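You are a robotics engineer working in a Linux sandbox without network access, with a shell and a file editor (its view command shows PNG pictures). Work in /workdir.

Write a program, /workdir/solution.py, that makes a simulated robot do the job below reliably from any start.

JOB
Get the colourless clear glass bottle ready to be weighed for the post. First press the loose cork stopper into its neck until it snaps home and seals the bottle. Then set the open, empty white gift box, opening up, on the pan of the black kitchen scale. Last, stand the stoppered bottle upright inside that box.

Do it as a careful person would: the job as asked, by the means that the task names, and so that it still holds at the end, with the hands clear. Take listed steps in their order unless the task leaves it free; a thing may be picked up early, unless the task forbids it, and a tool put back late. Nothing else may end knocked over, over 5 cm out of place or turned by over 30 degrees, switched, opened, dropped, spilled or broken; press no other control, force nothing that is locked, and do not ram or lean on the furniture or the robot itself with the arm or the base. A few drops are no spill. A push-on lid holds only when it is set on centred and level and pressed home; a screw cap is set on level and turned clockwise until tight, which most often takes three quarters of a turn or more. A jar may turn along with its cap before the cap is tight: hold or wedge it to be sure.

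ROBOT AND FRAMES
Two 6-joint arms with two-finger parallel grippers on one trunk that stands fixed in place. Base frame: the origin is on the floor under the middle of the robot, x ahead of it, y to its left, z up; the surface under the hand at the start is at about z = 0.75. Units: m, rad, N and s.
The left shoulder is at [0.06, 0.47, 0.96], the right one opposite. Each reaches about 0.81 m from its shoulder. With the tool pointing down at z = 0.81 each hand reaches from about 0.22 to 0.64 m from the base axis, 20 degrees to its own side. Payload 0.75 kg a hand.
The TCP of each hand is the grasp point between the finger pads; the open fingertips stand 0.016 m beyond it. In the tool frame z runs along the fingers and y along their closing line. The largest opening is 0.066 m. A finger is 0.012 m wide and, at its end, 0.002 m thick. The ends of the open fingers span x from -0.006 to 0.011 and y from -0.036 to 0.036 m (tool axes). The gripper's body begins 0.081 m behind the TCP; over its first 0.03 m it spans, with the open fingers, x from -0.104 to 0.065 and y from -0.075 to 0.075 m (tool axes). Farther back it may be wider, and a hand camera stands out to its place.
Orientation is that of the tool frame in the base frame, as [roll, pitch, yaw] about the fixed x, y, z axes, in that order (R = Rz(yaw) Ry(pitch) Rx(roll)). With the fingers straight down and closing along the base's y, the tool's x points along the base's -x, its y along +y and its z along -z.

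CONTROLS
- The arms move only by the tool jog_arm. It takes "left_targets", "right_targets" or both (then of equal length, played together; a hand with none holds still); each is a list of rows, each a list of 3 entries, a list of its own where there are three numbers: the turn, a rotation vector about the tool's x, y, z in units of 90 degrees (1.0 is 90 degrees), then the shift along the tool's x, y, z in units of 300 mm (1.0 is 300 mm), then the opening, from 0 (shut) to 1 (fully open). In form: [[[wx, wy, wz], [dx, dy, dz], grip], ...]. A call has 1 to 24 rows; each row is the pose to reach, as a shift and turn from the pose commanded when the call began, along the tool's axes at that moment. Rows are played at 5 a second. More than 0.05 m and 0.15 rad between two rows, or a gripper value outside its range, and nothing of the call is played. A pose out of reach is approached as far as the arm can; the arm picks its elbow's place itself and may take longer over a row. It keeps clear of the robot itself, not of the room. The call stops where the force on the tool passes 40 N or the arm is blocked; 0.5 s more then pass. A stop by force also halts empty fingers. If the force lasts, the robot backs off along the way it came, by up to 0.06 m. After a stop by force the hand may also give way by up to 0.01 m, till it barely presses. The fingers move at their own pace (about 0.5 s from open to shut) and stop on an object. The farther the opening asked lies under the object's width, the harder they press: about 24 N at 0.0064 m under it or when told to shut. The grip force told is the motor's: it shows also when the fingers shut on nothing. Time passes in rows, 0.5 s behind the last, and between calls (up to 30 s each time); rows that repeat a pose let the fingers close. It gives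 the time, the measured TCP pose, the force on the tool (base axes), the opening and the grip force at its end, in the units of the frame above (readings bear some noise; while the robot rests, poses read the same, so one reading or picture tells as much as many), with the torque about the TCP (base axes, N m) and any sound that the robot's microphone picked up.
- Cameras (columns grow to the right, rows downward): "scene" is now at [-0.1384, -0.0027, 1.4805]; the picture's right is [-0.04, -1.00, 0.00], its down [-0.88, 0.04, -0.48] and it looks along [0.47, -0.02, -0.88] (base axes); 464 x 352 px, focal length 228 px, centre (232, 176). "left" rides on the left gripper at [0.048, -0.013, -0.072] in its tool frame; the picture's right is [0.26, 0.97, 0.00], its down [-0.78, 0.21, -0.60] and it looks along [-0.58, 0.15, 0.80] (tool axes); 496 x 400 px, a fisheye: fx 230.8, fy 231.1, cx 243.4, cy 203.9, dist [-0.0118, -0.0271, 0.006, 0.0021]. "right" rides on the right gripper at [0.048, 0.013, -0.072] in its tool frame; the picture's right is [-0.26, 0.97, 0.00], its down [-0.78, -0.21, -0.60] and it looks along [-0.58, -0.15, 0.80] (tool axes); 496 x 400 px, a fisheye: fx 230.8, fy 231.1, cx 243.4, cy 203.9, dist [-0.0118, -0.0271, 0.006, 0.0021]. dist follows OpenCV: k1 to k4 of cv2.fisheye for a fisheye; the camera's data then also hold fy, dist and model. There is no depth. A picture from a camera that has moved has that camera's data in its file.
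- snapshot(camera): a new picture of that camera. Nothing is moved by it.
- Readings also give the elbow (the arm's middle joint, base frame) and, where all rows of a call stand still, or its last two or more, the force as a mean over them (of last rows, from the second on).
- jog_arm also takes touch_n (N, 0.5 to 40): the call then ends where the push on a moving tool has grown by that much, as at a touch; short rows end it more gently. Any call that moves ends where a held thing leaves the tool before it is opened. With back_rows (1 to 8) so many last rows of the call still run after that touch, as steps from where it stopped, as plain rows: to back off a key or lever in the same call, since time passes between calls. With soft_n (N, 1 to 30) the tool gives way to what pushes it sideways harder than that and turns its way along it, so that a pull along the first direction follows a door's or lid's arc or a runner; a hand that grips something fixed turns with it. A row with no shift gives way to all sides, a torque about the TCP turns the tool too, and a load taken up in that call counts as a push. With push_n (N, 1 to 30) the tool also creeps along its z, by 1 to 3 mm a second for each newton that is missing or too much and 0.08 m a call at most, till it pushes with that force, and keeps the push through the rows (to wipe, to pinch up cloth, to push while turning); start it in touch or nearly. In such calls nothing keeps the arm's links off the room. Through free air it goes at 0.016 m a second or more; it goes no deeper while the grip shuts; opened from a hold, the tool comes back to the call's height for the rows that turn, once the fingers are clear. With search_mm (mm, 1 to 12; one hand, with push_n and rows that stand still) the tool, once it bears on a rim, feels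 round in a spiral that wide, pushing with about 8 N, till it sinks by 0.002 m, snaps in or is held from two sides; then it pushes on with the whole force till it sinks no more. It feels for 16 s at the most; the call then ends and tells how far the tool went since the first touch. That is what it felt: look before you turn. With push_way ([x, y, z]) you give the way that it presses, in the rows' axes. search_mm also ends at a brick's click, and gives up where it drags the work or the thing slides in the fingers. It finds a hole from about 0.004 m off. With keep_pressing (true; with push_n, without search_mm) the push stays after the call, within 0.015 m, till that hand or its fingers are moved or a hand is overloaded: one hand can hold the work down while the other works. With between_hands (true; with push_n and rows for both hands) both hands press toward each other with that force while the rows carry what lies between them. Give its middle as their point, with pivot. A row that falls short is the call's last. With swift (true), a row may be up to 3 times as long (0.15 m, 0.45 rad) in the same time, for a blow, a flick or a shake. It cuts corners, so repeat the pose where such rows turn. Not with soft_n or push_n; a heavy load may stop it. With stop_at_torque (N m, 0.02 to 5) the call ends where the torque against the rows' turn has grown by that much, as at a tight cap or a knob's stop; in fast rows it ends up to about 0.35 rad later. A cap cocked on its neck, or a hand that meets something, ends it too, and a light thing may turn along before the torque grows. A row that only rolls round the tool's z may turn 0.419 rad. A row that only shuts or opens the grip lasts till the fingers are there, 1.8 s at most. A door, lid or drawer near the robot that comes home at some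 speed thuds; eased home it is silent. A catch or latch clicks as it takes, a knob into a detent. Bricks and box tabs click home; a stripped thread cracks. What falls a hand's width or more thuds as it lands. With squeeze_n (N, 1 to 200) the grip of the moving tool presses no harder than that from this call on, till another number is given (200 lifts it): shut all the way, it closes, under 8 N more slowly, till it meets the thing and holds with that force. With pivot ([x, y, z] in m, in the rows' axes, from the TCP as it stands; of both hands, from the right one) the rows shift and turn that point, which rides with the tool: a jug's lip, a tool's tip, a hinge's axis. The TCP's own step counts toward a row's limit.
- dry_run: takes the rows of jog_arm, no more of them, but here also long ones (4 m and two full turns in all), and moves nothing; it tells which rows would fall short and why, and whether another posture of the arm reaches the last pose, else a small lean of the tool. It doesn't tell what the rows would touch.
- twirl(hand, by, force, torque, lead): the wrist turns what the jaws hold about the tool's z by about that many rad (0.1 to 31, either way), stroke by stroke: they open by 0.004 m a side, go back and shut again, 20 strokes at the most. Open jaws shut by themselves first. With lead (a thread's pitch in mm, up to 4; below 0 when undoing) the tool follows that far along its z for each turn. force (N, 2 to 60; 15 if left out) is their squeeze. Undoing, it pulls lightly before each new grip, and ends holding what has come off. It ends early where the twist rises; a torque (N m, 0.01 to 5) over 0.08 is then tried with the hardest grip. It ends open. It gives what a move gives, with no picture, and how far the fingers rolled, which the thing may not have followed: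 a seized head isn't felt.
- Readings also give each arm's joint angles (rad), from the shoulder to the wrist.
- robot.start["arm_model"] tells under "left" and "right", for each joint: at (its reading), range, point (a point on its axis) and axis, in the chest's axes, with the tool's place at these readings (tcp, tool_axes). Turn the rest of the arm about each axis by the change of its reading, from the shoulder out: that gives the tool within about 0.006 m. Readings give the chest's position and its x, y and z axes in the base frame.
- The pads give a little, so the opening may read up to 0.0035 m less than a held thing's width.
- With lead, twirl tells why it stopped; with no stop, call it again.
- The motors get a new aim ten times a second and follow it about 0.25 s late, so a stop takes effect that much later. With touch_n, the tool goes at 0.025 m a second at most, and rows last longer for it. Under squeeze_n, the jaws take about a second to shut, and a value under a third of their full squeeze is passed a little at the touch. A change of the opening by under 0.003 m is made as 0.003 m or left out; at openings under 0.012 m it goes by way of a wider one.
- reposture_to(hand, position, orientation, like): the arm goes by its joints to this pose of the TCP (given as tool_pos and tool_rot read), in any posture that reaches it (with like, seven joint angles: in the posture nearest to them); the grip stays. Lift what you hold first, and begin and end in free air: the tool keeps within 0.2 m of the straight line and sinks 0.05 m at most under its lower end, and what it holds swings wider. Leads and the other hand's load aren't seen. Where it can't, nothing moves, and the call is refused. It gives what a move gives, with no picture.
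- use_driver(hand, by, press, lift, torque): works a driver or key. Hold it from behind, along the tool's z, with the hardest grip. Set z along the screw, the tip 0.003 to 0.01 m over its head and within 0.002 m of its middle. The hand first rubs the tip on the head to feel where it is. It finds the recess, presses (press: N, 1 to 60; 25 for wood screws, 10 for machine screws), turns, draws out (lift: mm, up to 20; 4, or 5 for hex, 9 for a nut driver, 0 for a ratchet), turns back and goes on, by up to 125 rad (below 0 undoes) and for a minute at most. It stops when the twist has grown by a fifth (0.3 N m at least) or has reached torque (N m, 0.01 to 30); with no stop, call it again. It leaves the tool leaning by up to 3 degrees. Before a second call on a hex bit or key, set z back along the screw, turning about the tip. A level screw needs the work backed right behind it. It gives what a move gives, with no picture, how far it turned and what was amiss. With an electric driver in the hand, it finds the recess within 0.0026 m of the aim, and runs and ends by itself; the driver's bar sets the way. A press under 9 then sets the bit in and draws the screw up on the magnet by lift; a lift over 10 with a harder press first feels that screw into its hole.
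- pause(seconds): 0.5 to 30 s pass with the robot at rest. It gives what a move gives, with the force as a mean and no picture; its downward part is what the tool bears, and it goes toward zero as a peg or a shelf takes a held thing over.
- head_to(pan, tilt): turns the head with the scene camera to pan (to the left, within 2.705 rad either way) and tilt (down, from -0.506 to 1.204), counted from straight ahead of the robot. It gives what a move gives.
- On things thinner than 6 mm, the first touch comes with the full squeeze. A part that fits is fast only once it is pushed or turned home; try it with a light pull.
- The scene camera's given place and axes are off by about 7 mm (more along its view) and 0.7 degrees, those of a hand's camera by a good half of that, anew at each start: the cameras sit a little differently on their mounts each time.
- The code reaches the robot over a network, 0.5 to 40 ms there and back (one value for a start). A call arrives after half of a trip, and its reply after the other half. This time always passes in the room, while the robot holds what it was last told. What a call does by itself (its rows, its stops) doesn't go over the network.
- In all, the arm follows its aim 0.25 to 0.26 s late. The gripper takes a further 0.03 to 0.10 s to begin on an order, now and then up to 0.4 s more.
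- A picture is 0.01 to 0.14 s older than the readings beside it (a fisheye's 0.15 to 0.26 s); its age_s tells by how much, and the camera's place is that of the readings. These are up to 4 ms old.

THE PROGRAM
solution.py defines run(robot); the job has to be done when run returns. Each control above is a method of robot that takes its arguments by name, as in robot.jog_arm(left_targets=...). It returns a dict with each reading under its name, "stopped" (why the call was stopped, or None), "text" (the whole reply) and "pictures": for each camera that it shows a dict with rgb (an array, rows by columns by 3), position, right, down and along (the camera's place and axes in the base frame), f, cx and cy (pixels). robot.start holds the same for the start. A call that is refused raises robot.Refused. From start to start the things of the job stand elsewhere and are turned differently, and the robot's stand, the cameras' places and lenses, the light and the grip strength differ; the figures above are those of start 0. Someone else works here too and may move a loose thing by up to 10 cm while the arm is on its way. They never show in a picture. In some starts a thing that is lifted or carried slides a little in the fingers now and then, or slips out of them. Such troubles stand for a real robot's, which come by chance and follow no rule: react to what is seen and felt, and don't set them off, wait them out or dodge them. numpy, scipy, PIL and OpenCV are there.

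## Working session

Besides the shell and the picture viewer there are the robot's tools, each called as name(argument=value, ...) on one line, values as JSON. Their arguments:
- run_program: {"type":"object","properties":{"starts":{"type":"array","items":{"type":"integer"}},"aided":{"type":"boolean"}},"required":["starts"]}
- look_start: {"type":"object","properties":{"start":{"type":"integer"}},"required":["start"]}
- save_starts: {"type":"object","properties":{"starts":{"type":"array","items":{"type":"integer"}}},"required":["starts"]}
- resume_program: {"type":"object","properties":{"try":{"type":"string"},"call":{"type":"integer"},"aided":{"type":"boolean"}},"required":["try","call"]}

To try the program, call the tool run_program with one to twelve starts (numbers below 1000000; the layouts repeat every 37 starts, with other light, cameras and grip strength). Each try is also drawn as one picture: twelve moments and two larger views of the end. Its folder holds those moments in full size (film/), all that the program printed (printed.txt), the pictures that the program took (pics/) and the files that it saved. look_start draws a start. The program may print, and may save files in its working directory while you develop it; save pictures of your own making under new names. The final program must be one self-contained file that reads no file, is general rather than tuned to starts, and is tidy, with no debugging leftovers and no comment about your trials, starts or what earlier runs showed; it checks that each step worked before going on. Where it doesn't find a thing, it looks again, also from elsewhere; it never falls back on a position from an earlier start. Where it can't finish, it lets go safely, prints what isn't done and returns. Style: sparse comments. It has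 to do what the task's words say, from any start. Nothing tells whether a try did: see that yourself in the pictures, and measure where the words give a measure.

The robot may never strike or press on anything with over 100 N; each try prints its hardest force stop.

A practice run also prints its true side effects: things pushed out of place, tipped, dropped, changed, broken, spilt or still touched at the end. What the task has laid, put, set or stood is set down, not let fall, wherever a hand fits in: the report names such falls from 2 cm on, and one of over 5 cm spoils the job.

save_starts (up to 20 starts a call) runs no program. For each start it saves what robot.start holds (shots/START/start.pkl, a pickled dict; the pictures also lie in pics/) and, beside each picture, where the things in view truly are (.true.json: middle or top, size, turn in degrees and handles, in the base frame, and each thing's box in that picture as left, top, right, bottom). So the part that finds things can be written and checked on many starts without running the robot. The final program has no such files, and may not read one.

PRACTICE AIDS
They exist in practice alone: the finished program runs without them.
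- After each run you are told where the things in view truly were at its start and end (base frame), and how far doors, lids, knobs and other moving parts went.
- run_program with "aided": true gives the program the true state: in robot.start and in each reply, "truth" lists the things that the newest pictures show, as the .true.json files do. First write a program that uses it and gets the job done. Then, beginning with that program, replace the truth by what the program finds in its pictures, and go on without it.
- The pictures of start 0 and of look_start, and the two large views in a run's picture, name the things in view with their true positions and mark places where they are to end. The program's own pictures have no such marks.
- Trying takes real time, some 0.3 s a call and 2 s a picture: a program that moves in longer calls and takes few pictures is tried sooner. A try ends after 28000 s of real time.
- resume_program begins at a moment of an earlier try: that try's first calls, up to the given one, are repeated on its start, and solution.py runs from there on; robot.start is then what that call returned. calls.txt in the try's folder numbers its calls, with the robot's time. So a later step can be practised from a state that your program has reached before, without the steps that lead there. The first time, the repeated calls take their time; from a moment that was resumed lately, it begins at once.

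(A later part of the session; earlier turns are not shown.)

```bash
cd /workdir && cat src/60_job.py
```

```text
class Job:
    """What is known of the things, and the steps that move them."""

    def __init__(self, robot):
        self.rig = Rig(robot)
        self.scale = self.box = self.bottle = self.cork = self.clutter = None
        self.corked = self.sealed = self.finished = False
        self.hand, self.load, self.trail = HANDS[0], None, []
        self.cork_in_hand = None
        self.doubt, self.false_alarms = None, []

    def pan(self):
        return shifted(self.scale, PAN_OFFSET * self.scale[:3, 0] + SCALE_HEIGHT * Z)

    def mouth(self):
        return self.bottle[:3, 3] + BOTTLE_HEIGHT * Z

    def held_cork(self):
        return self.rig.tool(self.hand) @ self.cork_in_hand

    def posts(self):
        return [] if self.box is None else bottle_posts(self.bottle) + box_posts(self.box)

    def box_on_pan(self):
        return self.box is not None and gap(self.box, self.pan())[0] < 0.016 and self.box[2, 2] > 0.99

    def bottle_in_box(self):
        return self.box is not None and gap(self.bottle, self.box)[0] < 0.025

    def next_step(self):
        if self.load == "cork":
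            return self.insert_cork
        if lies(self.bottle):
            return self.raise_bottle
        if not self.sealed:
            return self.press_cork if self.cork is None else self.pick_cork
        if self.bottle_in_box():
            return self.inspect
        return self.box_bottle if self.box_on_pan() else self.move_box

    def undone(self):
        steps = {"the cork is not pressed home": self.sealed, "the box is not on the pan": self.box_on_pan(),
                 "the bottle was not seen standing in the box": self.finished}
        return [step for step, done in steps.items() if not done]

    def look_around(self, swing):
        views = self.rig.survey(swing)
        if not self.rig.free:
            self.rig.calibrate(views)
        box = find_box(views)
        found = {"scale": find_scale(views), "box": box, "bottle": find_bottle(views, box, self.bottle),
                 "cork": None if self.load or self.corked else find_cork(views)}
        for name, pose in found.items():
            if self.doubt and self.doubt[0] == name and pose is not None and gap(getattr(self, name), pose)[0] < 0.005:
                self.false_alarms.append(self.doubt)
            setattr(self, name, pose)
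        self.clutter, self.doubt = find_clutter(views, box), None

    def expect(self, name, outline, views, least=FOUND, **spread):
        """Make sure that a thing is still in its place; a check that proved too strict is eased."""
        pose, score = fit(outline, getattr(self, name), views, **spread)
        if score < least * 0.7 ** self.false_alarms.count((name, outline)):
            self.doubt = name, outline
            raise Trouble(f"the {name} is not where it was")
        return pose

    def follow(self, name, outline, views, least, **spread):
        """Look at a thing with the working hand, and refine its pose by all views of this approach."""
        views.append(self.rig.look(self.hand))
        pose = self.expect(name, outline, views[-1:], least, **spread)
        if gap(pose, getattr(self, name))[0] > 0.006:
            del views[:-1]
        setattr(self, name, fit(outline, pose, views, **spread)[0])

    def onlookers(self):
        return [self.rig.look(camera) for camera in ("scene", OTHER[self.hand])]

    def mind_bottle(self):
        self.expect("bottle", bottle_outline, self.onlookers())

    def take(self, name, width, squeeze=200):
        self.rig.grip(self.hand, 0.0, squeeze)
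        if not max(0.001, width - 0.005) < self.rig.width(self.hand) < width + 0.004:
            raise Trouble(f"the fingers missed the {name}")
        self.load, self.trail = name, [self.rig.tool(self.hand)]
        self.rig.sag[self.hand] = BOTTLE_SAG if name == "bottle" else 0.0

    def carry(self, pose):
        self.rig.reach(self.hand, pose, within=0.01)
        self.trail.append(pose)
        if self.rig.width(self.hand) < 0.001:
            raise Trouble(f"the {self.load} slipped out")

    def release(self, opening):
        self.load, self.rig.sag[self.hand] = None, 0.0
        self.rig.relax(self.hand)
        self.rig.grip(self.hand, opening)

    def put_back(self):
        """Set the load, if it is still in the fingers, down where it was taken."""
        rig, hand = self.rig, self.hand
        if self.load and rig.width(hand) > 0.001:
            rig.lift(hand, 0.005)
            if self.load == "cork":
                rig.rise(hand, self.posts())
                rig.travel(hand, self.trail[-1], self.posts())
            for pose in self.trail[:0:-1]:
                rig.reach(hand, pose, within=0.01)
                self.trail.pop()
            rig.land(hand, self.trail[0], 0.02, 0.01)
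        elif self.load == "bottle":
            self.bottle = upright(rig.tool(hand), 0.0, TABLE)
        self.load = None

    def withdraw(self):
        """Get both hands clear; only the cork stays in the fingers."""
        rig, hand = self.rig, self.hand
        if self.load != "cork" or rig.width(hand) < 0.001:
            self.put_back()
            if rig.opening[hand] == 0:
                self.release(min(FULL_OPENING, rig.width(hand) + PINCH_OPENING))
        rig.rise(hand, self.posts())
        if not self.load:
            rig.grip(hand, FULL_OPENING)
        for hand in (hand, OTHER[hand]):
            try:
                rig.park(hand, ANYTHING)
            except Trouble:
                rig.park(hand, self.posts())

    def planned(self, name, planner):
        """The plan for the bottle's present place. Where there is none, the bottle is set aside to make room."""
        plan = planner(self.bottle)
        if plan:
            return plan
        spots = free_spots(self.clutter, self.pan(), 0.05)
        room = np.min([gap(spots, thing)[0] for thing in (self.box, self.cork) if thing is not None], axis=0)
        cost = np.where(room > 0.14, gap(spots, self.bottle)[0] - 2 * np.minimum(room, 0.2), np.inf)
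        for spot, in itertools.islice(cheapest(zip(cost, spots)), 0, 60, 4):
            if plan_bottle(self.bottle, spot, self.box) and planner(spot):
                self.move_bottle(plan_bottle(self.bottle, spot, self.box))
                break
        raise Trouble(f"neither hand could get at the {name}")

    def pick_cork(self):
        self.hand, grasp = self.planned("cork", lambda bottle: plan_cork(self.cork, bottle, self.box))
        rig, hand, views = self.rig, self.hand, []
        rig.travel(hand, backed(self.cork @ grasp, 0.08), self.posts())
        for distance in (0.04, 0.003):
            self.follow("cork", cork_outline, views, 0.55)
            self.mind_bottle()
            rig.glide(hand, backed(self.cork @ grasp, distance))
        self.follow("cork", cork_outline, views, 0.55)
        rig.settle(hand, ORIGIN, (self.cork @ grasp)[:3, 3])
        self.follow("cork", cork_outline, views, 0.55)
        self.take("cork", 2 * HEAD_RADIUS)
        self.cork, self.cork_in_hand = None, np.linalg.inv(grasp)
        rig.lift(hand, 0.005)
        self.carry(backed(rig.tool(hand), 0.08))
        self.mind_bottle()

    def sight_cork(self, view, least=FOUND):
        """Measure how the cork sits in the fingers, where it may have slid or swivelled; tells whether it is seen."""
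        turns = turn_y(np.linspace(-0.5, 0.5, 5))
        places = [shifted(self.held_cork() @ swivel, slide * Z)
                  for swivel in make_pose(turns, HEAD_MIDDLE - turns @ HEAD_MIDDLE) for slide in (0, -0.005, -0.01)]
        cork = best_fit(cork_outline, places, [view], least, lean=0.1, masked=False)
        if cork is not None:
            self.cork_in_hand = np.linalg.inv(self.rig.tool(self.hand)) @ cork
        return cork is not None

    def hover(self, height, aside=0.0, tilt=None):
        """The tool's pose that holds the cork this high over the neck, upright unless a tilt is given."""
        x, y, z = self.cork_in_hand[:3, 2]
        rotation = over_neck(self.hand, self.bottle, 0.0, tilt or np.arctan2(-x, -z), aside)[:3, :3]
        if tilt is None:
            rotation = turn(np.cross(rotation @ [x, y, z], Z)) @ rotation
        return make_pose(rotation, self.mouth() + height * Z - rotation @ self.cork_in_hand[:3, 3])

    def sight_neck(self):
        """The last view tells in which direction the neck lies, all of them together how far."""
        rig, hand, views = self.rig, self.hand, []
        aslant = [self.hover(0.045, aside, 0.95) for aside in (-0.55, 0.55)]
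        for pose in [pose for pose in aslant if clearance(hand, pose, []) > 0]:
            rig.travel(hand, pose, self.posts())
            self.follow("bottle", neck_outline, views, FOUND)
        for height, move in ((0.045, functools.partial(rig.travel, posts=self.posts())), (0.024, rig.glide)):
            if clearance(hand, self.hover(height), [], slack=0.06) < 0:
                self.put_back()
                raise Trouble("the cork has turned in the fingers")
            move(hand, self.hover(height))
            self.follow("bottle", neck_outline, views, FOUND)
            seen = self.sight_cork(views[-1])
        if not seen:
            self.put_back()
            raise Trouble("the cork is not seen in the fingers")
        offset = (fit(neck_outline, self.bottle, views[-1:], shift=0.001, rise=0.001)[0] - self.bottle)[:3, 3]
        ray = unit(self.mouth() - views[-1].pose[:3, 3])
        self.bottle = shifted(self.bottle, offset - ray * (offset @ ray))

    def try_neck(self, farther):
        """Lower the cork; tells whether it went in rather than landing on the rim."""
        rig, hand, tip = self.rig, self.hand, self.cork_in_hand[:3, 3]
        rig.glide(hand, self.hover(0.01))
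        aim = self.mouth() + turn_z(outward(hand, self.bottle)) @ ([farther, 0, 0] - CREEP)
        way = rig.levers(hand, tip)[:, 1]
        rig.settle(hand, tip, aim + 0.005 * way / way[2], 0.0006)
        with contextlib.suppress(Trouble):
            rig.sink(hand, rig.miss(hand, tip, aim)[1] + 0.007)
        rig.steady(hand)
        view = rig.look(hand)
        collar, score = fit(collar_outline, self.bottle, [view], masked=False)
        if score < 0.55:
            self.mind_bottle()
        _, unmoved = fit(cork_outline, self.held_cork(), [view], shift=0.001, rise=0.001, lean=0.04, masked=False)
        self.sight_cork(view, max(FOUND, unmoved + 0.2))
        cork = self.held_cork()
        cocked = cork[2, 2] < 0.95 and length(transform(cork, HEAD_MIDDLE)[0, :2] - collar[:2, 3]) > 0.003
        return cork[2, 3] < aim[2] - 0.003 and not cocked

    def insert_cork(self):
        """A cork that has gone in is always let go, as it would lift the bottle along."""
        rig, hand = self.rig, self.hand
        for farther in (0.0, 0.0, 0.0012, -0.0012) * 2:
            self.sight_neck()
            if self.try_neck(farther):
                break
            rig.lift(hand, 0.03)
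        else:
            self.put_back()
            raise Trouble("the cork does not go into the neck")
        self.corked = True
        self.release(0.038)
        rig.lift(hand, 0.012)
        rig.grip(hand, FULL_OPENING)
        rig.glide(hand, shifted(rig.tool(hand), 0.03 * Z))

    def press_cork(self):
        self.hand, tilt = self.planned("cork", plan_press)
        rig, hand, views = self.rig, self.hand, []
        rig.park(OTHER[hand], self.posts())
        rig.travel(hand, over_neck(hand, self.bottle, 0.07, max(tilt, 0.35)), self.posts())
        self.follow("bottle", corked_outline, views, 0.55, rise=0.004)
        rig.glide(hand, over_neck(hand, self.bottle, 0.05, tilt))
        self.follow("bottle", corked_outline, views, 0.55, rise=0.004)
        self.corked = shows_cork(views[-1], self.bottle)
        if not self.corked:
            raise Trouble("the cork was not found")
        rig.grip(hand, 0.012)
        tip, top = np.array([0.0025, 0, FINGERTIPS[0, 2]]), self.mouth() + CORK_HEAD * Z
        rig.glide(hand, over_neck(hand, self.bottle, CORK_HEAD + 0.009, tilt, depth=-tip[2]))
        for stride in (0.005, 0.009, 0.013):
            rig.settle(hand, tip, top + 0.006 * Z)
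            rig.heard = ""
            with contextlib.suppress(Trouble):
                for drop in [0.003] * 5 + [stride] * int(0.04 / stride):
                    aside = 0.7 * (top - transform(rig.tool(hand), tip)[0])[:2]
                    rig.bend(hand, np.linalg.solve(rig.levers(hand, tip), [*aside, -drop]))
                    if "snap" in rig.heard or length(aside) > 0.006 or rig.miss(hand, tip, top)[1] < -0.009:
                        break
            rig.relax(hand)
            rig.lift(hand, 0.008)
            if "snap" in rig.heard:
                self.sealed, self.bottle = True, upright(self.bottle, yaw_of(self.bottle), TABLE)
                self.withdraw()
                return
        raise Trouble("the cork did not snap home")

    def move_box(self):
        pan = self.pan()
        self.hand, grasp, way = self.planned("box", lambda bottle: plan_box(self.box, pan, bottle, self.clutter)
                                             or plan_relay(self.box, pan, bottle, self.clutter))
        rig, hand, views = self.rig, self.hand, []
        rig.grip(hand, PINCH_OPENING)
        rig.travel(hand, shifted(self.box @ grasp, 0.08 * Z), self.posts())
        self.follow("box", box_outline, views, 0.8, yaw=0.04)
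        self.mind_bottle()
        rig.reach(hand, shifted(self.box @ grasp, 0.033 * Z))
        self.follow("box", box_outline, views, 0.8, yaw=0.04)
        rig.reach(hand, self.box @ grasp)
        rig.steady(hand)
        self.expect("box", box_outline, [rig.look(hand), *self.onlookers()], 0.6, yaw=0.04)
        self.take("box", BOX_WALL, squeeze=12)
        self.mind_bottle()
        grasp = np.linalg.inv(self.box) @ rig.tool(hand)
        rig.lift(hand, 0.005)
        for pose in way:
            self.carry(pose @ grasp)
        self.expect("scale", scale_outline, [rig.look(hand), *self.onlookers()], yaw=0.02)
        self.box = upright(way[-1], yaw_of(way[-1]), pan[2, 3] if gap(way[-1], pan)[0] < 0.05 else TABLE)
        rig.land(hand, self.box @ grasp, 0.015, 0.01)
        self.release(PINCH_OPENING)
        rig.glide(hand, shifted(rig.tool(hand), 0.07 * Z))
        self.follow("box", box_outline, [], 0.8, shift=0.005, yaw=0.05)
        self.mind_bottle()
        rig.park(hand, self.posts())
        rig.grip(hand, FULL_OPENING)

    def move_bottle(self, plan):
        self.hand, grasp, (*way, end) = plan
        rig, hand, views = self.rig, self.hand, []
        outline = corked_outline if self.corked else bottle_outline
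        rig.travel(hand, shifted(backed(self.bottle @ grasp, 0.07), 0.02 * Z), self.posts())
        for distance, within in ((0.04, 0.006), (0.0, 0.002)):
            self.follow("bottle", outline, views, FOUND, rise=0.006 if lies(self.bottle) else 0.002)
            self.mind_bottle()
            rig.reach(hand, backed(self.bottle @ grasp, distance), within)
        self.mind_bottle()
        self.take("bottle", 2 * HEAD_RADIUS)
        grasp = np.linalg.inv(self.bottle) @ rig.tool(hand)
        rig.lift(hand, 0.005)
        for pose in way:
            self.carry(pose @ grasp)
        self.expect("box", box_outline, self.onlookers(), 0.6, yaw=0.04)
        if rig.land(hand, shifted(end @ grasp, 0.05 * Z), 0.025, 0.01) > -0.007:
            raise Trouble("the bottle met something on its way down")
        rig.land(hand, end @ grasp, 0.018, 0.012)
        self.bottle = end
        self.release(FULL_OPENING)
        rig.glide(hand, backed(rig.tool(hand), 0.08))
        self.follow("bottle", outline, [], FOUND, shift=0.005)
        rig.park(hand, self.posts())

    def raise_bottle(self):
        spots = free_spots(self.clutter, self.pan(), 0.05)
        cost = np.where(gap(spots, self.box)[0] > 0.14, gap(spots, self.bottle)[0] + gap(spots, self.pan())[0], np.inf)
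        plans = (plan_bottle(self.bottle, spot, self.box) for spot, in itertools.islice(cheapest(zip(cost, spots)), 20))
        plan = next(filter(None, plans), None)
        if plan is None:
            raise Trouble("neither hand can stand the bottle up")
        self.move_bottle(plan)

    def box_bottle(self):
        floor = shifted(self.box, BOX_WALL * Z)
        self.move_bottle(self.planned("bottle", lambda bottle: plan_bottle(bottle, floor, self.box)))

    def inspect(self):
        views = [self.rig.look(self.hand), *self.onlookers()]
        self.scale = self.expect("scale", scale_outline, views, yaw=0.02)
        self.box = self.expect("box", box_outline, views, yaw=0.04)
        self.bottle = self.expect("bottle", boxed_outline, views, yaw=0.25)
        self.finished = self.bottle_in_box()

    def work(self):
        for swing in (0, 0, 15, 25) * 3:
            try:
                self.withdraw()
                self.look_around(swing)
                for _ in range(9):
                    self.next_step()()
                    if self.finished:
                        return
            except Trouble as trouble:
                print(f"Looking again: {trouble}.")

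    def give_up(self):
        """Set the load down, in its old place or else right below, and get clear."""
        with contextlib.suppress(Trouble):
            self.put_back()
        with contextlib.suppress(Trouble):
            if self.load:
                self.load = None
                self.rig.sink(self.hand, 0.4)
        with contextlib.suppress(Trouble):
            self.withdraw()


def run(robot):
    job = Job(robot)
    job.work()
    if job.undone():
        job.give_up()
        print("Not done: " + "; ".join(job.undone()) + ".")
    else:
        print("Done: the corked bottle stands in the box on the scale.")
```

```bash
cd /workdir && cat src/10_geometry.py src/20_views.py
```

```text
"""Cork the clear bottle, set the gift box on the scale and stand the bottle in the box."""
import contextlib
import functools
import itertools

import cv2
import numpy as np
from scipy.optimize import least_squares
from scipy.spatial.transform import Rotation

TABLE = 0.75
HANDS = ("left", "right")
OTHER = {"left": "right", "right": "left"}
SIDE = {"left": 1, "right": -1}
SHOULDER = {hand: np.array([0.06, 0.47 * SIDE[hand], 0.96]) for hand in HANDS}
UPPER_ARM, FOREARM, HAND_LENGTH, ELBOW_KINK = 0.3058, 0.3, 0.2, 0.196
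JOINT_MIN = np.array([-2.9, -1.7, 0.76, -2.8, 0.2, -2.8])
JOINT_MAX = np.array([2.9, 1.1, 3.0, 2.8, 2.08, 2.8])
FULL_OPENING = 0.066
FINGERTIPS = np.array([[0.0085, -0.0337, 0.016], [0.0085, 0.0337, 0.016]])
STAND_FRONT, STAND_TOP = 0.17, 0.85
HOP, CREEP, BOTTLE_SAG = np.array([0.014, -0.045, -0.02]), np.array([-0.001, -0.0005, 0]), 0.018
ORIGIN, Z = np.zeros(3), np.array([0.0, 0.0, 1.0])

BOTTLE_WIDTH, BOTTLE_HEIGHT, SHOULDER_HEIGHT, NECK_GRIP_HEIGHT, BOTTLE_LIFT = 0.058, 0.277, 0.21, 0.247, 0.105
BOX_WIDTH, BOX_HEIGHT, BOX_WALL, PINCH_OPENING, BOX_LIFT = 0.101, 0.052, 0.0035, 0.026, 0.045
CORK_HEIGHT, CORK_HEAD, HEAD_RADIUS, SHANK_RADIUS = 0.0288, 0.0111, 0.015, 0.0093
HEAD_MIDDLE = (CORK_HEIGHT - CORK_HEAD / 2) * Z
SCALE_SIZE, SCALE_HEIGHT, PAN_OFFSET = np.array([0.22, 0.17]), 0.018, 0.018
ANYTHING = [(0.4, 0.0, 0.6, TABLE + BOTTLE_HEIGHT + 0.02)]

FOUND, CELL = 0.4, 0.002
GRID = np.stack(np.meshgrid(np.arange(0.14, 0.76, CELL), np.arange(-0.42, 0.48, CELL), indexing="ij"), -1)

# x, y, z, heading, tilt and roll of the left hand, mirrored for the right; the last is the parking pose.
SURVEY = [(0.27, 0.28, 1.14, -50, 38, 0), (0.22, 0.10, 1.14, -30, 25, 0), (0.31, 0.17, 1.14, 5, 8, 0),
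          (0.42, 0.06, 1.17, -60, 45, 130), (0.43, 0.17, 1.13, -25, 14, 0), (0.43, 0.23, 1.13, -105, 18, 0),
          (0.40, 0.36, 1.13, -75, 28, 0)]


class Trouble(Exception):
    """A step did not work out."""


# Geometry. A pose is a 4x4 matrix in the base frame; most functions also take stacks of them.

def turn(vector):
    return Rotation.from_rotvec(vector).as_matrix()


def turn_vector(matrix):
    return Rotation.from_matrix(matrix).as_rotvec()


def turn_z(angle):
    matrix = np.zeros(np.shape(angle) + (3, 3))
    matrix[..., 0, 0] = matrix[..., 1, 1] = np.cos(angle)
    matrix[..., 0, 1], matrix[..., 1, 0], matrix[..., 2, 2] = -np.sin(angle), np.sin(angle), 1
    return matrix


def turn_y(angle):
    return turn_z(angle)[..., [1, 2, 0], :][..., [1, 2, 0]]


def make_pose(rotation, position):
    pose = np.zeros(np.broadcast_shapes(np.shape(rotation)[:-2], np.shape(position)[:-1]) + (4, 4))
    pose[..., :3, :3], pose[..., :3, 3], pose[..., 3, 3] = rotation, position, 1
    return pose


def shifted(pose, shift):
    return make_pose(pose[..., :3, :3], pose[..., :3, 3] + shift)


def backed(pose, distance):
    return shifted(pose, -distance * pose[..., :3, 2])


def transform(pose, points):
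    return np.asarray(points) @ np.swapaxes(pose[..., :3, :3], -1, -2) + pose[..., None, :3, 3]


def length(vectors):
    return np.linalg.norm(vectors, axis=-1)


def unit(vectors):
    return vectors / (length(vectors)[..., None] + 1e-12)


def combinations(*ranges):
    return np.array(np.meshgrid(*ranges, indexing="ij")).reshape(len(ranges), -1)


def elbow_of(hand, q):
    return SHOULDER[hand] + UPPER_ARM * (turn_z(q[..., 0]) @ turn_y(q[..., 1] + ELBOW_KINK))[..., 2]


def forward(hand, q):
    forearm = turn_z(q[..., 0]) @ turn_y(q[..., 1] + q[..., 2])
    tool = forearm @ turn_z(q[..., 3]) @ turn_y(q[..., 4]) @ turn_z(q[..., 5])
    return make_pose(tool, elbow_of(hand, q) + FOREARM * forearm[..., 2] + HAND_LENGTH * tool[..., 2])


def inverse(hand, pose):
    """Elbow-up joint angles for a tool pose; the arm is stretched out where it is too short."""
    wrist = backed(pose, HAND_LENGTH)[..., :3, 3] - SHOULDER[hand]
    reach = np.clip(length(wrist), 0.05, UPPER_ARM + FOREARM - 1e-6)
    swing = np.arctan2(wrist[..., 1], wrist[..., 0])
    rise = np.arccos((UPPER_ARM ** 2 + reach ** 2 - FOREARM ** 2) / (2 * UPPER_ARM * reach))
    shoulder = np.arccos(unit(wrist)[..., 2]) - rise - ELBOW_KINK
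    elbow = np.arccos((reach ** 2 - UPPER_ARM ** 2 - FOREARM ** 2) / (2 * UPPER_ARM * FOREARM)) + ELBOW_KINK
    rest = turn_y(-shoulder - elbow) @ turn_z(-swing) @ pose[..., :3, :3]
    return np.stack([swing, shoulder, elbow, np.arctan2(rest[..., 1, 2], rest[..., 0, 2]),
                     np.arccos(np.clip(rest[..., 2, 2], -1, 1)), np.arctan2(rest[..., 2, 1], -rest[..., 2, 0])], -1)


def hand_pose(point, heading, tilt, roll=0.0, depth=0.0):
    """The tool leaning toward a heading, with the point between its pads, this deep behind the TCP."""
    rotation = turn_z(heading) @ turn_y(np.pi - tilt) @ turn_z(roll)
    return make_pose(rotation, point - rotation @ [0.0025, 0, -depth])


def outward(hand, pose):
    return np.arctan2(pose[..., 1, 3] - SHOULDER[hand][1], pose[..., 0, 3] - SHOULDER[hand][0])


def extension(hand, pose):
    return length(pose[..., :2, 3] - SHOULDER[hand][:2])


def nodded(hand, pose, drop):
    """The joint angles that take the tool this much lower by the shoulder alone."""
    return inverse(hand, pose) + drop / extension(hand, pose) * np.eye(6)[1]


def yaw_of(pose):
    return np.arctan2(-pose[..., 0, 1], pose[..., 1, 1])


def wrapped(angle, period=2 * np.pi):
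    return (angle + period / 2) % period - period / 2


def gap(a, b):
    """Distance and angle between two poses."""
    cosine = ((a * b)[..., :3, :3].sum((-1, -2)) - 1) / 2
    return length((a - b)[..., :3, 3]), np.arccos(np.clip(cosine, -1, 1))


def straight(a, b, step):
    distance, angle = gap(a, b)
    shares = np.linspace(0, 1, 2 + int(max(distance, 0.33 * angle) / step))[1:, None]
    twist = turn_vector(b[:3, :3] @ a[:3, :3].T)
    return list(make_pose(turn(shares * twist) @ a[:3, :3], a[:3, 3] + shares * (b - a)[:3, 3]))


def by_joints(hand, a, b, pace=1.0):
    for count in itertools.count(2):
        poses = forward(hand, np.linspace(a, b, count))
        if (np.max(gap(poses[1:], poses[:-1]), axis=1) / pace < [0.046, 0.14]).all():
            return list(poses[1:])


# Pictures and self-calibration.

class View:
    """One picture with its lens and the pose of its camera."""

    def __init__(self, camera, picture, tool=None):
        self.camera, self.tool, self.rgb = camera, tool, np.asarray(picture["rgb"])
        self.joints = None if tool is None else inverse(camera, tool)
        axes = np.array([picture["right"], picture["down"], picture["along"]], float).T
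        self.pose = self.read_pose = make_pose(Rotation.from_matrix(axes).as_matrix(), picture["position"])
        self.focal = np.array([picture["f"], picture.get("fy", picture["f"])])
        self.centre = np.array([picture["cx"], picture["cy"]]) - 0.5
        self.lens = np.r_[picture["dist"][::-1], 1.0] if picture.get("model") == "fisheye" else None
        self.free = np.uint8((length(self.pixels() - self.centre) < 0.485 * self.rgb.shape[1]) | (self.lens is None))

    def pixels(self):
        return np.dstack(np.indices(self.rgb.shape[:2])[::-1])

    def project(self, points):
        local = (points - self.pose[:3, 3]) @ self.pose[:3, :3]
        if self.lens is None:
            return local[..., :2] / np.maximum(local[..., 2:], 1e-3) * self.focal + self.centre
        angle = np.arctan2(np.hypot(local[..., 0], local[..., 1]), local[..., 2])
        radius = angle * np.polyval(self.lens, angle ** 2)
        return unit(local[..., :2]) * radius[..., None] * self.focal + self.centre

    def bearings(self, pixels):
        flat = (pixels - self.centre) / self.focal
        radius = np.linalg.norm(flat, axis=-1, keepdims=True)
        angle = np.arctan(radius)
        if self.lens is not None:
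            for _ in range(8):
                angle = radius / np.polyval(self.lens, angle ** 2)
        return np.concatenate([unit(flat) * np.sin(angle), np.cos(angle)], -1)

    def hide(self, centres, radii):
        rays = self.bearings(self.pixels()) @ self.pose[:3, :3].T
        towards = centres - self.pose[:3, 3]
        self.free = self.free * (rays @ towards.T < np.sqrt(np.abs(length(towards) ** 2 - radii ** 2))).all(2)

    def sees(self, points):
        return sample(cv2.erode(self.free, np.ones((5, 5), np.uint8)), self.project(points)) > 0

    def gradients(self):
        """Colour gradients, scaled by the contrast round about."""
        colour = cv2.GaussianBlur(cv2.cvtColor(self.rgb.astype(np.float32) / 255, cv2.COLOR_RGB2Lab), None, 0.7)
        down, right = np.gradient(colour * np.float32([1, 1.6, 1.2]), axis=(0, 1))
        contrast = np.sqrt(cv2.GaussianBlur((down ** 2 + right ** 2).sum(2), None, 3) + 6)[..., None]
        return right / contrast, down / contrast

    def edges(self, pixels, normals):
        """How clearly the picture has an edge with these normals at these pixels."""
        right, down = (sample(gradient, pixels, cv2.INTER_CUBIC) for gradient in self.gradients)
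        x, y = normals[..., :1], normals[..., 1:]
        return length(right * x + down * y) - length(right * y - down * x)


def sample(image, pixels, method=cv2.INTER_LINEAR):
    values = cv2.remap(image, np.float32(pixels).reshape(len(pixels), -1, 2), None, method)
    return values.reshape(pixels.shape[:-1] + image.shape[2:])


class Calibration:
    """Zero offsets of the joints, and mounting errors of the arms and the cameras."""

    SPREAD = np.array(2 * [[0.015, 0.01, 0.012, 0.04, 0.03, 0.04]]
                      + 2 * [[0.004, 0.004, 0.001, 0.004, 0.004, 0.004]]
                      + 2 * [[0.005, 0.005, 0.005, 0.003, 0.003, 0.004]]
                      + [[0.008, 0.008, 0.008, 0.005, 0.005, 0.007]])

    def __init__(self, values=np.zeros(42)):
        values = values.reshape(7, 6) * self.SPREAD
        errors = [make_pose(turn(row[:3]), row[3:]) for row in values[2:]]
        self.offsets = dict(zip(HANDS, values))
        self.bases = {hand: shifted(error, SHOULDER[hand] - error[:3, :3] @ SHOULDER[hand])
                      for hand, error in zip(HANDS, errors)}
        self.mounts = dict(zip(HANDS + ("scene",), errors[2:]))

    def correction(self, hand, q):
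        true, read = forward(hand, np.array([q + self.offsets[hand], q]))
        return self.bases[hand] @ true @ np.linalg.inv(read)

    def camera_pose(self, view):
        pose = view.read_pose @ self.mounts[view.camera]
        return pose if view.camera == "scene" else self.correction(view.camera, view.joints) @ pose

    def as_read(self, hand, pose):
        return forward(hand, inverse(hand, np.linalg.inv(self.bases[hand]) @ pose) - self.offsets[hand])


def find_fingers(views):
    """What stays dark in all pictures of a hand camera: the mask of the rest, and the fingertips' bearings."""
    red = np.sort([view.rgb[..., 0] for view in views], axis=0)[-2].astype(np.float32)
    limit = 0.5 * (np.percentile(red[150:300, 60:440], 20) + np.median(red[40:120, 150:350]))
    free = cv2.morphologyEx((red > limit).astype(np.uint8), cv2.MORPH_OPEN, np.ones((11, 11), np.uint8))
    tips = []
    for tip, expected in zip(FINGERTIPS, views[0].project(transform(views[0].tool, FINGERTIPS))):
        corner = np.round(expected).astype(int) - 30
        patch = cv2.resize(red[corner[1]:, corner[0]:][:60, :60], None, fx=4, fy=4, interpolation=cv2.INTER_CUBIC)
        _, labels, stats, _ = cv2.connectedComponentsWithStats((patch < limit).astype(np.uint8))
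        pixels = np.argwhere(labels == 1 + stats[1:, cv2.CC_STAT_AREA].argmax())[:, ::-1]
        end = pixels[np.argmin(pixels @ [0.4 * np.sign(tip[1]), 1])]
        tips.append(views[0].bearings(corner + (end + 0.5) / 4 - 0.5))
    return free, np.array(tips)


def features(view):
    grey = cv2.resize(cv2.cvtColor(view.rgb, cv2.COLOR_RGB2GRAY), None, fx=2, fy=2, interpolation=cv2.INTER_CUBIC)
    mask = cv2.resize(cv2.erode(view.free, np.ones((9, 9), np.uint8)), None, fx=2, fy=2)
    points, descriptors = cv2.SIFT_create(2000, contrastThreshold=0.015).detectAndCompute(grey, mask)
    fine = np.array([point.size < 20 for point in points])
    pixels = np.array([point.pt for point in points]) / 2 - 0.375
    return view.bearings(pixels[fine]), np.sqrt(descriptors / descriptors.sum(1, keepdims=True))[fine]


def match_features(views):
    """For each match the two views' numbers and the two bearings."""
    found = [features(view) for view in views]
    pairs, bearings = [], []
    for i, j in itertools.combinations(range(len(views)), 2):
        likeness = found[i][1] @ found[j][1].T
        rows, partner = np.arange(len(likeness)), likeness.argmax(1)
        best = likeness[rows, partner]
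        mutual = likeness.max(0)[partner] <= best
        likeness[rows, partner] = 0
        good = mutual & (1 - best < 0.55 * (1 - likeness.max(1)))
        pairs += [(i, j)] * good.sum()
        bearings.append(np.stack([found[i][0][good], found[j][0][partner[good]]], 1))
    return np.array(pairs), np.concatenate(bearings)


def calibrate(views, tips):
    """Fit the calibration so that matched rays meet, the table is level and the fingertips are where seen."""
    pairs, bearings = match_features(views)
    on_tool = {view.camera: np.linalg.inv(view.tool) @ view.read_pose for view in views if view.camera in HANDS}

    def meeting(calibration, chosen):
        poses = np.array([calibration.camera_pose(view) for view in views])[pairs[chosen]]
        a, b = np.einsum("nkij,nkj->kni", poses[:, :, :3, :3], bearings[chosen])
        base = poses[:, 1, :3, 3] - poses[:, 0, :3, 3]
        normal, across_a, across_b = np.cross(a, b), np.cross(base, a), np.cross(base, b)
        miss = (base * normal).sum(1) / np.sqrt((across_a ** 2 + across_b ** 2).sum(1) + 1e-12)
        parallax = np.linalg.norm(normal, axis=1) + 1e-9
        depth = (across_b * normal).sum(1) / parallax ** 2
        return miss, poses[:, 0, 2, 3] + depth * a[:, 2] - TABLE, parallax, depth

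    def residuals(values, chosen, on_table, noise):
        calibration = Calibration(values)
        miss, height, parallax, depth = meeting(calibration, chosen)
        fingers = [unit(transform(np.linalg.inv(on_tool[hand] @ calibration.mounts[hand]), FINGERTIPS)) - tips[hand]
                   for hand in HANDS]
        errors = np.r_[miss, 0.3 * (height * parallax / depth)[on_table]] / noise
        return np.r_[0.3 * np.sign(errors) * np.sqrt(np.log1p(errors ** 2)), np.ravel(fingers) / 0.002, values]

    values = np.zeros(42)
    for noise in (0.03, 0.008, 0.003, 0.002, 0.002):
        miss, height, parallax, depth = meeting(Calibration(values), slice(None))
        chosen = (np.abs(miss) < 4 * noise) & (depth > 0.1)
        level = np.inf
        if noise < 0.003:
            levels = np.arange(-0.008, 0.008, 0.0005)
            level = max(levels, key=lambda z: np.sum(chosen & (parallax > 0.25) & (np.abs(height - z) < 0.001)))
        on_table = ((np.abs(height - level) < 0.0015) & (parallax > 0.25))[chosen]
        values = least_squares(residuals, values, args=(chosen, on_table, noise), max_nfev=8).x
    return Calibration(values), chosen.mean()
```

```bash
cd /workdir && cat src/30_things.py
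```

```text
# Outlines. Each gives, for an eye in the thing's frame, points on the edges that it sees and their directions.

def line(a, b, count):
    return np.stack([np.linspace(a, b, 2 * count + 1)[1::2], np.tile(unit(np.subtract(b, a)), (count, 1))])


def arc(eye, radius, height, side, count, span=1.5, rounding=0.0):
    """The near (1) or far (-1) side of a level circle; rounded, it bulges up (above 0) or down (below 0)."""
    radial = turn_z(np.arctan2(eye[1], eye[0]) + np.linspace(-span, span, count))[:, :, 0] * side
    points, along = (radius - abs(rounding)) * radial + (height - rounding) * Z, np.cross(Z, radial)
    out = unit(np.cross(along, points - eye))
    out *= np.sign((out * (radial + np.sign(rounding) * Z)).sum(1))[:, None]
    return np.stack([points + abs(rounding) * out, along])


def flanks(eye, radius, low, high, count):
    spread = np.arccos(min(1.0, radius / length(eye[:2])))
    ends = radius * turn_z(np.arctan2(eye[1], eye[0]) + np.array([-spread, spread]))[:, :, 0]
    return np.hstack([line(end + low * Z, end + high * Z, count) for end in ends])


def block_outline(eye, size, low, high):
    parts = []
    for axis, side in itertools.product((0, 1), (-1, 1)):
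        middle, half = side * np.eye(3)[axis] * size[axis] / 2, np.eye(3)[1 - axis] * size[1 - axis] * 0.42
        for height in (low, high) if side * eye[axis] > size[axis] / 2 else (high,):
            parts.append(line(middle - half + height * Z, middle + half + height * Z, 10))
    return np.hstack(parts)


def upright_edges(eye, width, rounding, low, high, count):
    corners = (width / 2 - rounding) * combinations((-1, 1), (-1, 1), (0,)).T
    across = unit(np.cross(Z, corners - eye))
    order = np.argsort(across @ eye)
    ends = [corners[i] + side * rounding * across[i] for i, side in ((order[0], -1), (order[-1], 1))]
    return np.hstack([line(end + low * Z, end + high * Z, count) for end in ends])


def scale_outline(eye):
    return block_outline(eye, SCALE_SIZE, 0.002, SCALE_HEIGHT)


def box_outline(eye):
    return np.hstack([block_outline(eye, [BOX_WIDTH] * 2, 0, BOX_HEIGHT), upright_edges(eye, BOX_WIDTH, 0, 0, BOX_HEIGHT, 5)])


def bottle_outline(eye):
    return np.hstack([upright_edges(eye, BOTTLE_WIDTH, 0.005, 0.005, 0.18, 24), flanks(eye, 0.0135, 0.225, 0.257, 6),
                      arc(eye, 0.0151, BOTTLE_HEIGHT - 0.001, -1, 8), arc(eye, 0.016, BOTTLE_HEIGHT - 0.0164, 1, 6)])


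def collar_outline(eye):
    return np.hstack([arc(eye, 0.015, BOTTLE_HEIGHT - 0.0125, 1, 16), arc(eye, 0.016, BOTTLE_HEIGHT - 0.0164, 1, 16)])


def neck_outline(eye):
    rings = [(0.0112, 0.0003, 1), (0.0156, 0.0012, 1), (0.0105, 0.0004, -1), (0.0151, 0.0009, -1), (0.011, 0.0095, -1)]
    return np.hstack([collar_outline(eye)] + [arc(eye, r, BOTTLE_HEIGHT - below, side, 16) for r, below, side in rings])


def head_outline(eye, under, lower_side=1):
    top = under + CORK_HEAD
    return np.hstack([arc(eye, HEAD_RADIUS, top, -np.sign(eye[2] - top), 24, rounding=0.002),
                      arc(eye, HEAD_RADIUS, under, lower_side, 24, rounding=-0.0014),
                      flanks(eye, HEAD_RADIUS, under + 0.002, top - 0.002, 5)])


def cork_outline(eye):
    under = CORK_HEIGHT - CORK_HEAD
    shank = np.hstack([arc(eye, SHANK_RADIUS, 0, np.sign(eye[2]), 20, rounding=-0.002),
                       flanks(eye, SHANK_RADIUS, 0.002, under, 10)])
    rays = eye - shank[0]
    at_head = shank[0] + rays * (under - shank[0, :, 2:]) / rays[:, 2:]
    seen = (length(at_head[:, :2]) > HEAD_RADIUS) | (eye[2] < under)
    return np.hstack([head_outline(eye, under, np.sign(eye[2] - under)), shank[:, seen]])


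def corked_outline(eye):
    return np.hstack([head_outline(eye, BOTTLE_HEIGHT), arc(eye, 0.016, BOTTLE_HEIGHT - 0.0164, 1, 10)])


def boxed_outline(eye):
    return np.hstack([upright_edges(eye, BOTTLE_WIDTH, 0.005, 0.07, 0.18, 20), flanks(eye, 0.0135, 0.225, 0.257, 6),
                      corked_outline(eye)[:, ::3]])


def fallen_outline(eye):
    return np.hstack([boxed_outline(eye), upright_edges(eye, BOTTLE_WIDTH, 0.005, 0.005, 0.07, 10),
                      block_outline(eye, [BOTTLE_WIDTH] * 2, 0, 0)[:, ::2]])


def fit(outline, pose, views, shift=0.003, rise=0.002, yaw=0.0, lean=0.0, masked=True):
    """Move an outline, which may be off by about so much, onto the pictures' edges: its pose and its score."""
    spread = np.r_[np.ones(2) * lean, yaw, shift, shift, rise]

    def moved(amounts):
        return pose @ make_pose(turn(amounts[..., :3] * spread[:3]), amounts[..., 3:] * spread[3:])

    rng, offsets, gone = np.random.default_rng(0), np.arange(-120, 121) / 4, np.zeros(6)
    for reach, blur in ((1.0, 1.5), (0.4, 0.6), (0.15, 0.1)):
        tables, levers = [], []
        for view in views:
            points, along = outline((np.linalg.inv(pose) @ view.pose)[:3, 3])
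            pixels = view.project(transform(moved(1e-3 * np.eye(7, 6, -1)), points))
            normals = unit(view.project(transform(pose, points + 1e-4 * along)) - pixels[0])[:, ::-1] * [1, -1]
            seen = view.sees(transform(pose, points)) | (not masked)
            tables.append(view.edges(pixels[0][:, None] + offsets[:, None] * normals[:, None], normals[:, None])[seen])
            levers.append((4e3 * (pixels[1:] - pixels[0]) * normals).sum(2).T[seen])
        tables, levers = np.concatenate(tables), np.concatenate(levers)
        if len(tables) < 15:
            return pose, np.nan
        tables = cv2.GaussianBlur(tables, (41, 1), 4 * blur)
        mean, covariance = np.zeros(6), np.eye(6) * reach ** 2
        for count in (2000, 600, 400, 400, 400):
            trials = rng.multivariate_normal(mean, covariance, count)
            columns = np.clip(trials @ levers.T + 120.5, 0, 240).astype(int)
            scores = tables[np.arange(len(tables)), columns].mean(1) - 0.005 * ((gone + trials) ** 2).sum(1)
            best = trials[np.argsort(-scores)[:24]]
            mean, covariance = best[:8].mean(0), 1.5 * np.cov(best.T)
        pose, gone = moved(mean), gone + mean
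    return pose, scores.max()


# Finding things: likely places in a plan view that all pictures vote on, each tried with the thing's outline.

def median_map(views, images, height):
    """The median of the views' images on a level plane; its usual value fills in where none looks."""
    points = np.dstack([GRID, np.full(GRID.shape[:2], height)])
    seen = np.array([view.sees(points) for view in views])
    layers = [np.atleast_3d(sample(image, view.project(points))) for view, image in zip(views, images)]
    layers, count = np.sort(np.where(seen[..., None], layers, 255), axis=0), seen.sum(0)
    median = np.take_along_axis(layers, np.array([(count - 1) // 2, count // 2])[..., None], 0).mean(0)
    median[count == 0] = np.median(median[count > 0], axis=0)
    return median


def plan_view(views, height):
    """Brightness, and green and blue over red, against the table's."""
    colour = median_map(views, [view.rgb for view in views], height) + 1
    tones = np.dstack([colour[..., 0], colour[..., 1:] / colour[..., :1]])
    table = np.median(tones, axis=(0, 1))
    return tones[..., 0] / table[0], tones[..., 1] - table[1], tones[..., 2] - table[2]


def patches(mask, size, height, count):
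    """Poses of the rectangles, or with one size the discs, that the mask fills best without running over."""
    reach = int(length(size) / 2 / CELL) + 10
    cells = np.moveaxis(np.mgrid[-reach:reach + 1, -reach:reach + 1], 0, -1) * CELL
    yaws, scores = np.radians(range(0, 180, 6) if len(size) == 2 else [0]), []
    for yaw in yaws:
        extent = np.abs(cells @ turn_z(yaw)[:2, :2]) if len(size) == 2 else length(cells)[..., None]
        beyond = (extent - np.divide(size, 2)).max(2)
        inside, around = beyond < -0.002, (beyond > 0.004) & (beyond < 0.014)
        scores.append(cv2.filter2D(np.float32(mask), -1, inside / inside.sum() - around / around.sum()))
    best, yaws, found = np.max(scores, axis=0), yaws[np.argmax(scores, axis=0)], []
    for _ in range(count):
        cell = np.unravel_index(best.argmax(), best.shape)
        found.append(make_pose(turn_z(yaws[cell]), [*GRID[cell], height]))
        best[length(GRID - GRID[cell]) < 0.6 * size[-1]] = -1
    return found


def ramp(values, low, high):
    return np.clip((values - low) / (high - low), 0, 1)


def best_fit(outline, poses, views, least=FOUND, **spread):
    best = None
    for pose in poses:
        pose, score = fit(outline, pose, views, **spread)
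        if score > 0.2:
            pose, score = fit(outline, pose, views, **spread)
        if score > least:
            best, least = pose, score
    return best


def find_scale(views):
    """The scale's x points from its display to its pan."""
    light, _, blue = plan_view(views, TABLE + SCALE_HEIGHT)
    places = patches(ramp(light, 0.8, 0.5) * ramp(blue, 0.15, 0.3), SCALE_SIZE, TABLE, 3)
    places += patches(ramp(blue, 0.15, 0.3), SCALE_SIZE, TABLE, 3)
    scale = best_fit(scale_outline, places, views, shift=0.005, yaw=0.05)
    if scale is None:
        raise Trouble("the scale was not found")
    local = (GRID - scale[:2, 3]) @ scale[:2, :2]
    ends = [np.percentile(light[(np.abs(local - [x, 0]) < [0.012, 0.03]).all(2)], 40) for x in (-0.085, 0.085)]
    return upright(scale, yaw_of(scale) + np.pi * np.argmax(ends))


def find_box(views):
    places = []
    for floor in (TABLE, TABLE + SCALE_HEIGHT):
        light, _, blue = plan_view(views, floor + BOX_HEIGHT)
        places += patches(ramp(light, 0.45, 0.7) * ramp(blue, 0.15, 0.35), [BOX_WIDTH] * 2, floor, 3)
    box = best_fit(box_outline, places, views, shift=0.004, rise=0.004, yaw=0.06, lean=0.05)
    if box is None:
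        raise Trouble("the box was not found")
    return box


def find_bottle(views, box, stood):
    """Its thick foot looks dark from all sides, unless the box hides it."""
    light, _, blue = plan_view(views, TABLE + 0.008)
    on_table = patches(ramp(light, 0.9, 0.55) * ramp(blue, 0.5, 0.3), [BOTTLE_WIDTH] * 2, TABLE, 8)
    for outline, places in ((bottle_outline, on_table), (boxed_outline, [shifted(box, BOX_WALL * Z)])):
        places = [upright(place, yaw_of(place) + more) for place in places for more in (0, np.pi / 4)]
        bottle = best_fit(outline, places, views, shift=0.006, rise=0.001, yaw=0.25)
        if bottle is not None:
            return bottle
    if stood is None:
        raise Trouble("the bottle was not found")
    return find_fallen_bottle(views, stood)


def find_fallen_bottle(views, stood):
    """It shows as a strip framed by edges near where it stood, flat or propped on something; its x points down."""
    strengths = [cv2.GaussianBlur(length(np.dstack(view.gradients)), None, 1.5) for view in views]
    edges = median_map(views, strengths, TABLE + 0.035)[..., 0]
    mask = cv2.morphologyEx(ramp(edges / np.percentile(edges, 30), 1.4, 1.8), cv2.MORPH_CLOSE,
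                            cv2.getStructuringElement(cv2.MORPH_ELLIPSE, (21, 21)))
    strips = [strip for strip in patches(mask, [0.23, 0.08], TABLE + BOTTLE_WIDTH / 2, 30) if gap(strip, stood)[0] < 0.27]
    places = [strip @ make_pose(turn_z(yaw), ORIGIN) @ make_pose(turn_y(lean), [foot, 0, 0])
              for strip in strips[:7] for yaw in (0, np.pi) for lean in np.radians([90, 82, 74])
              for foot in np.arange(-0.22, -0.03, 0.015)]
    places = [place for place in places if gap(place, stood)[0] < 0.13 and backed(place, -BOTTLE_HEIGHT)[0, 3] > STAND_FRONT]
    bottle = best_fit(fallen_outline, places, views, 0.48, shift=0.005, rise=0.006, yaw=0.1, lean=0.04)
    if bottle is None:
        raise Trouble("the bottle was not found")
    x, y, z = bottle[:3, 2]
    return make_pose(turn_z(np.arctan2(y, x)) @ turn_y(np.arccos(z)), bottle[:3, 3])


def find_cork(views):
    """It may stand, or lie on its side after a fall; None if it is not on the table."""
    def places(height):
        _, green, blue = plan_view(views, TABLE + height)
        return patches(ramp(green, 0.01, 0.05) * ramp(blue - green, 0.1, 0.02), [2 * HEAD_RADIUS], TABLE, 8)

    standing, on_side = places(CORK_HEIGHT), make_pose(turn_y(1.26), [-0.017, 0, 0.0085])
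    lying = [upright(place, yaw) @ on_side for place in places(0.02)[:4] for yaw in np.radians(range(0, 360, 45))]
    for poses, least, lean in ((standing, 0.5, 0), (lying, 0.47, (0.25, 0.03)), (standing[:2], 0.38, 0)):
        cork = best_fit(cork_outline, poses, views, least, lean=lean)
        if cork is not None:
            return cork
    return None


def find_clutter(views, box):
    """A function that tells how far points of the table are from anything but the box."""
    light, _, blue = plan_view(views, TABLE + 0.025)
    taken = ((blue > 0.15) | (light < 0.5)) & (np.abs((GRID - box[:2, 3]) @ box[:2, :2]).max(2) > BOX_WIDTH / 2 + 0.015)
    taken = cv2.morphologyEx(np.uint8(taken), cv2.MORPH_OPEN, np.ones((5, 5), np.uint8))
    distances = CELL * cv2.distanceTransform(1 - taken, cv2.DIST_L2, 5)
    return lambda points: sample(distances, (points - GRID[0, 0])[:, ::-1] / CELL)


def shows_cork(view, bottle):
    """The cork's top is of one even colour, unlike the open neck."""
    across = np.linspace(-0.008, 0.008, 7)
    red = sample(view.rgb, view.project(transform(bottle, combinations(across, across, [BOTTLE_HEIGHT + CORK_HEAD]).T)))[:, 0]
    return red.std() < 0.14 * red.mean()
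```

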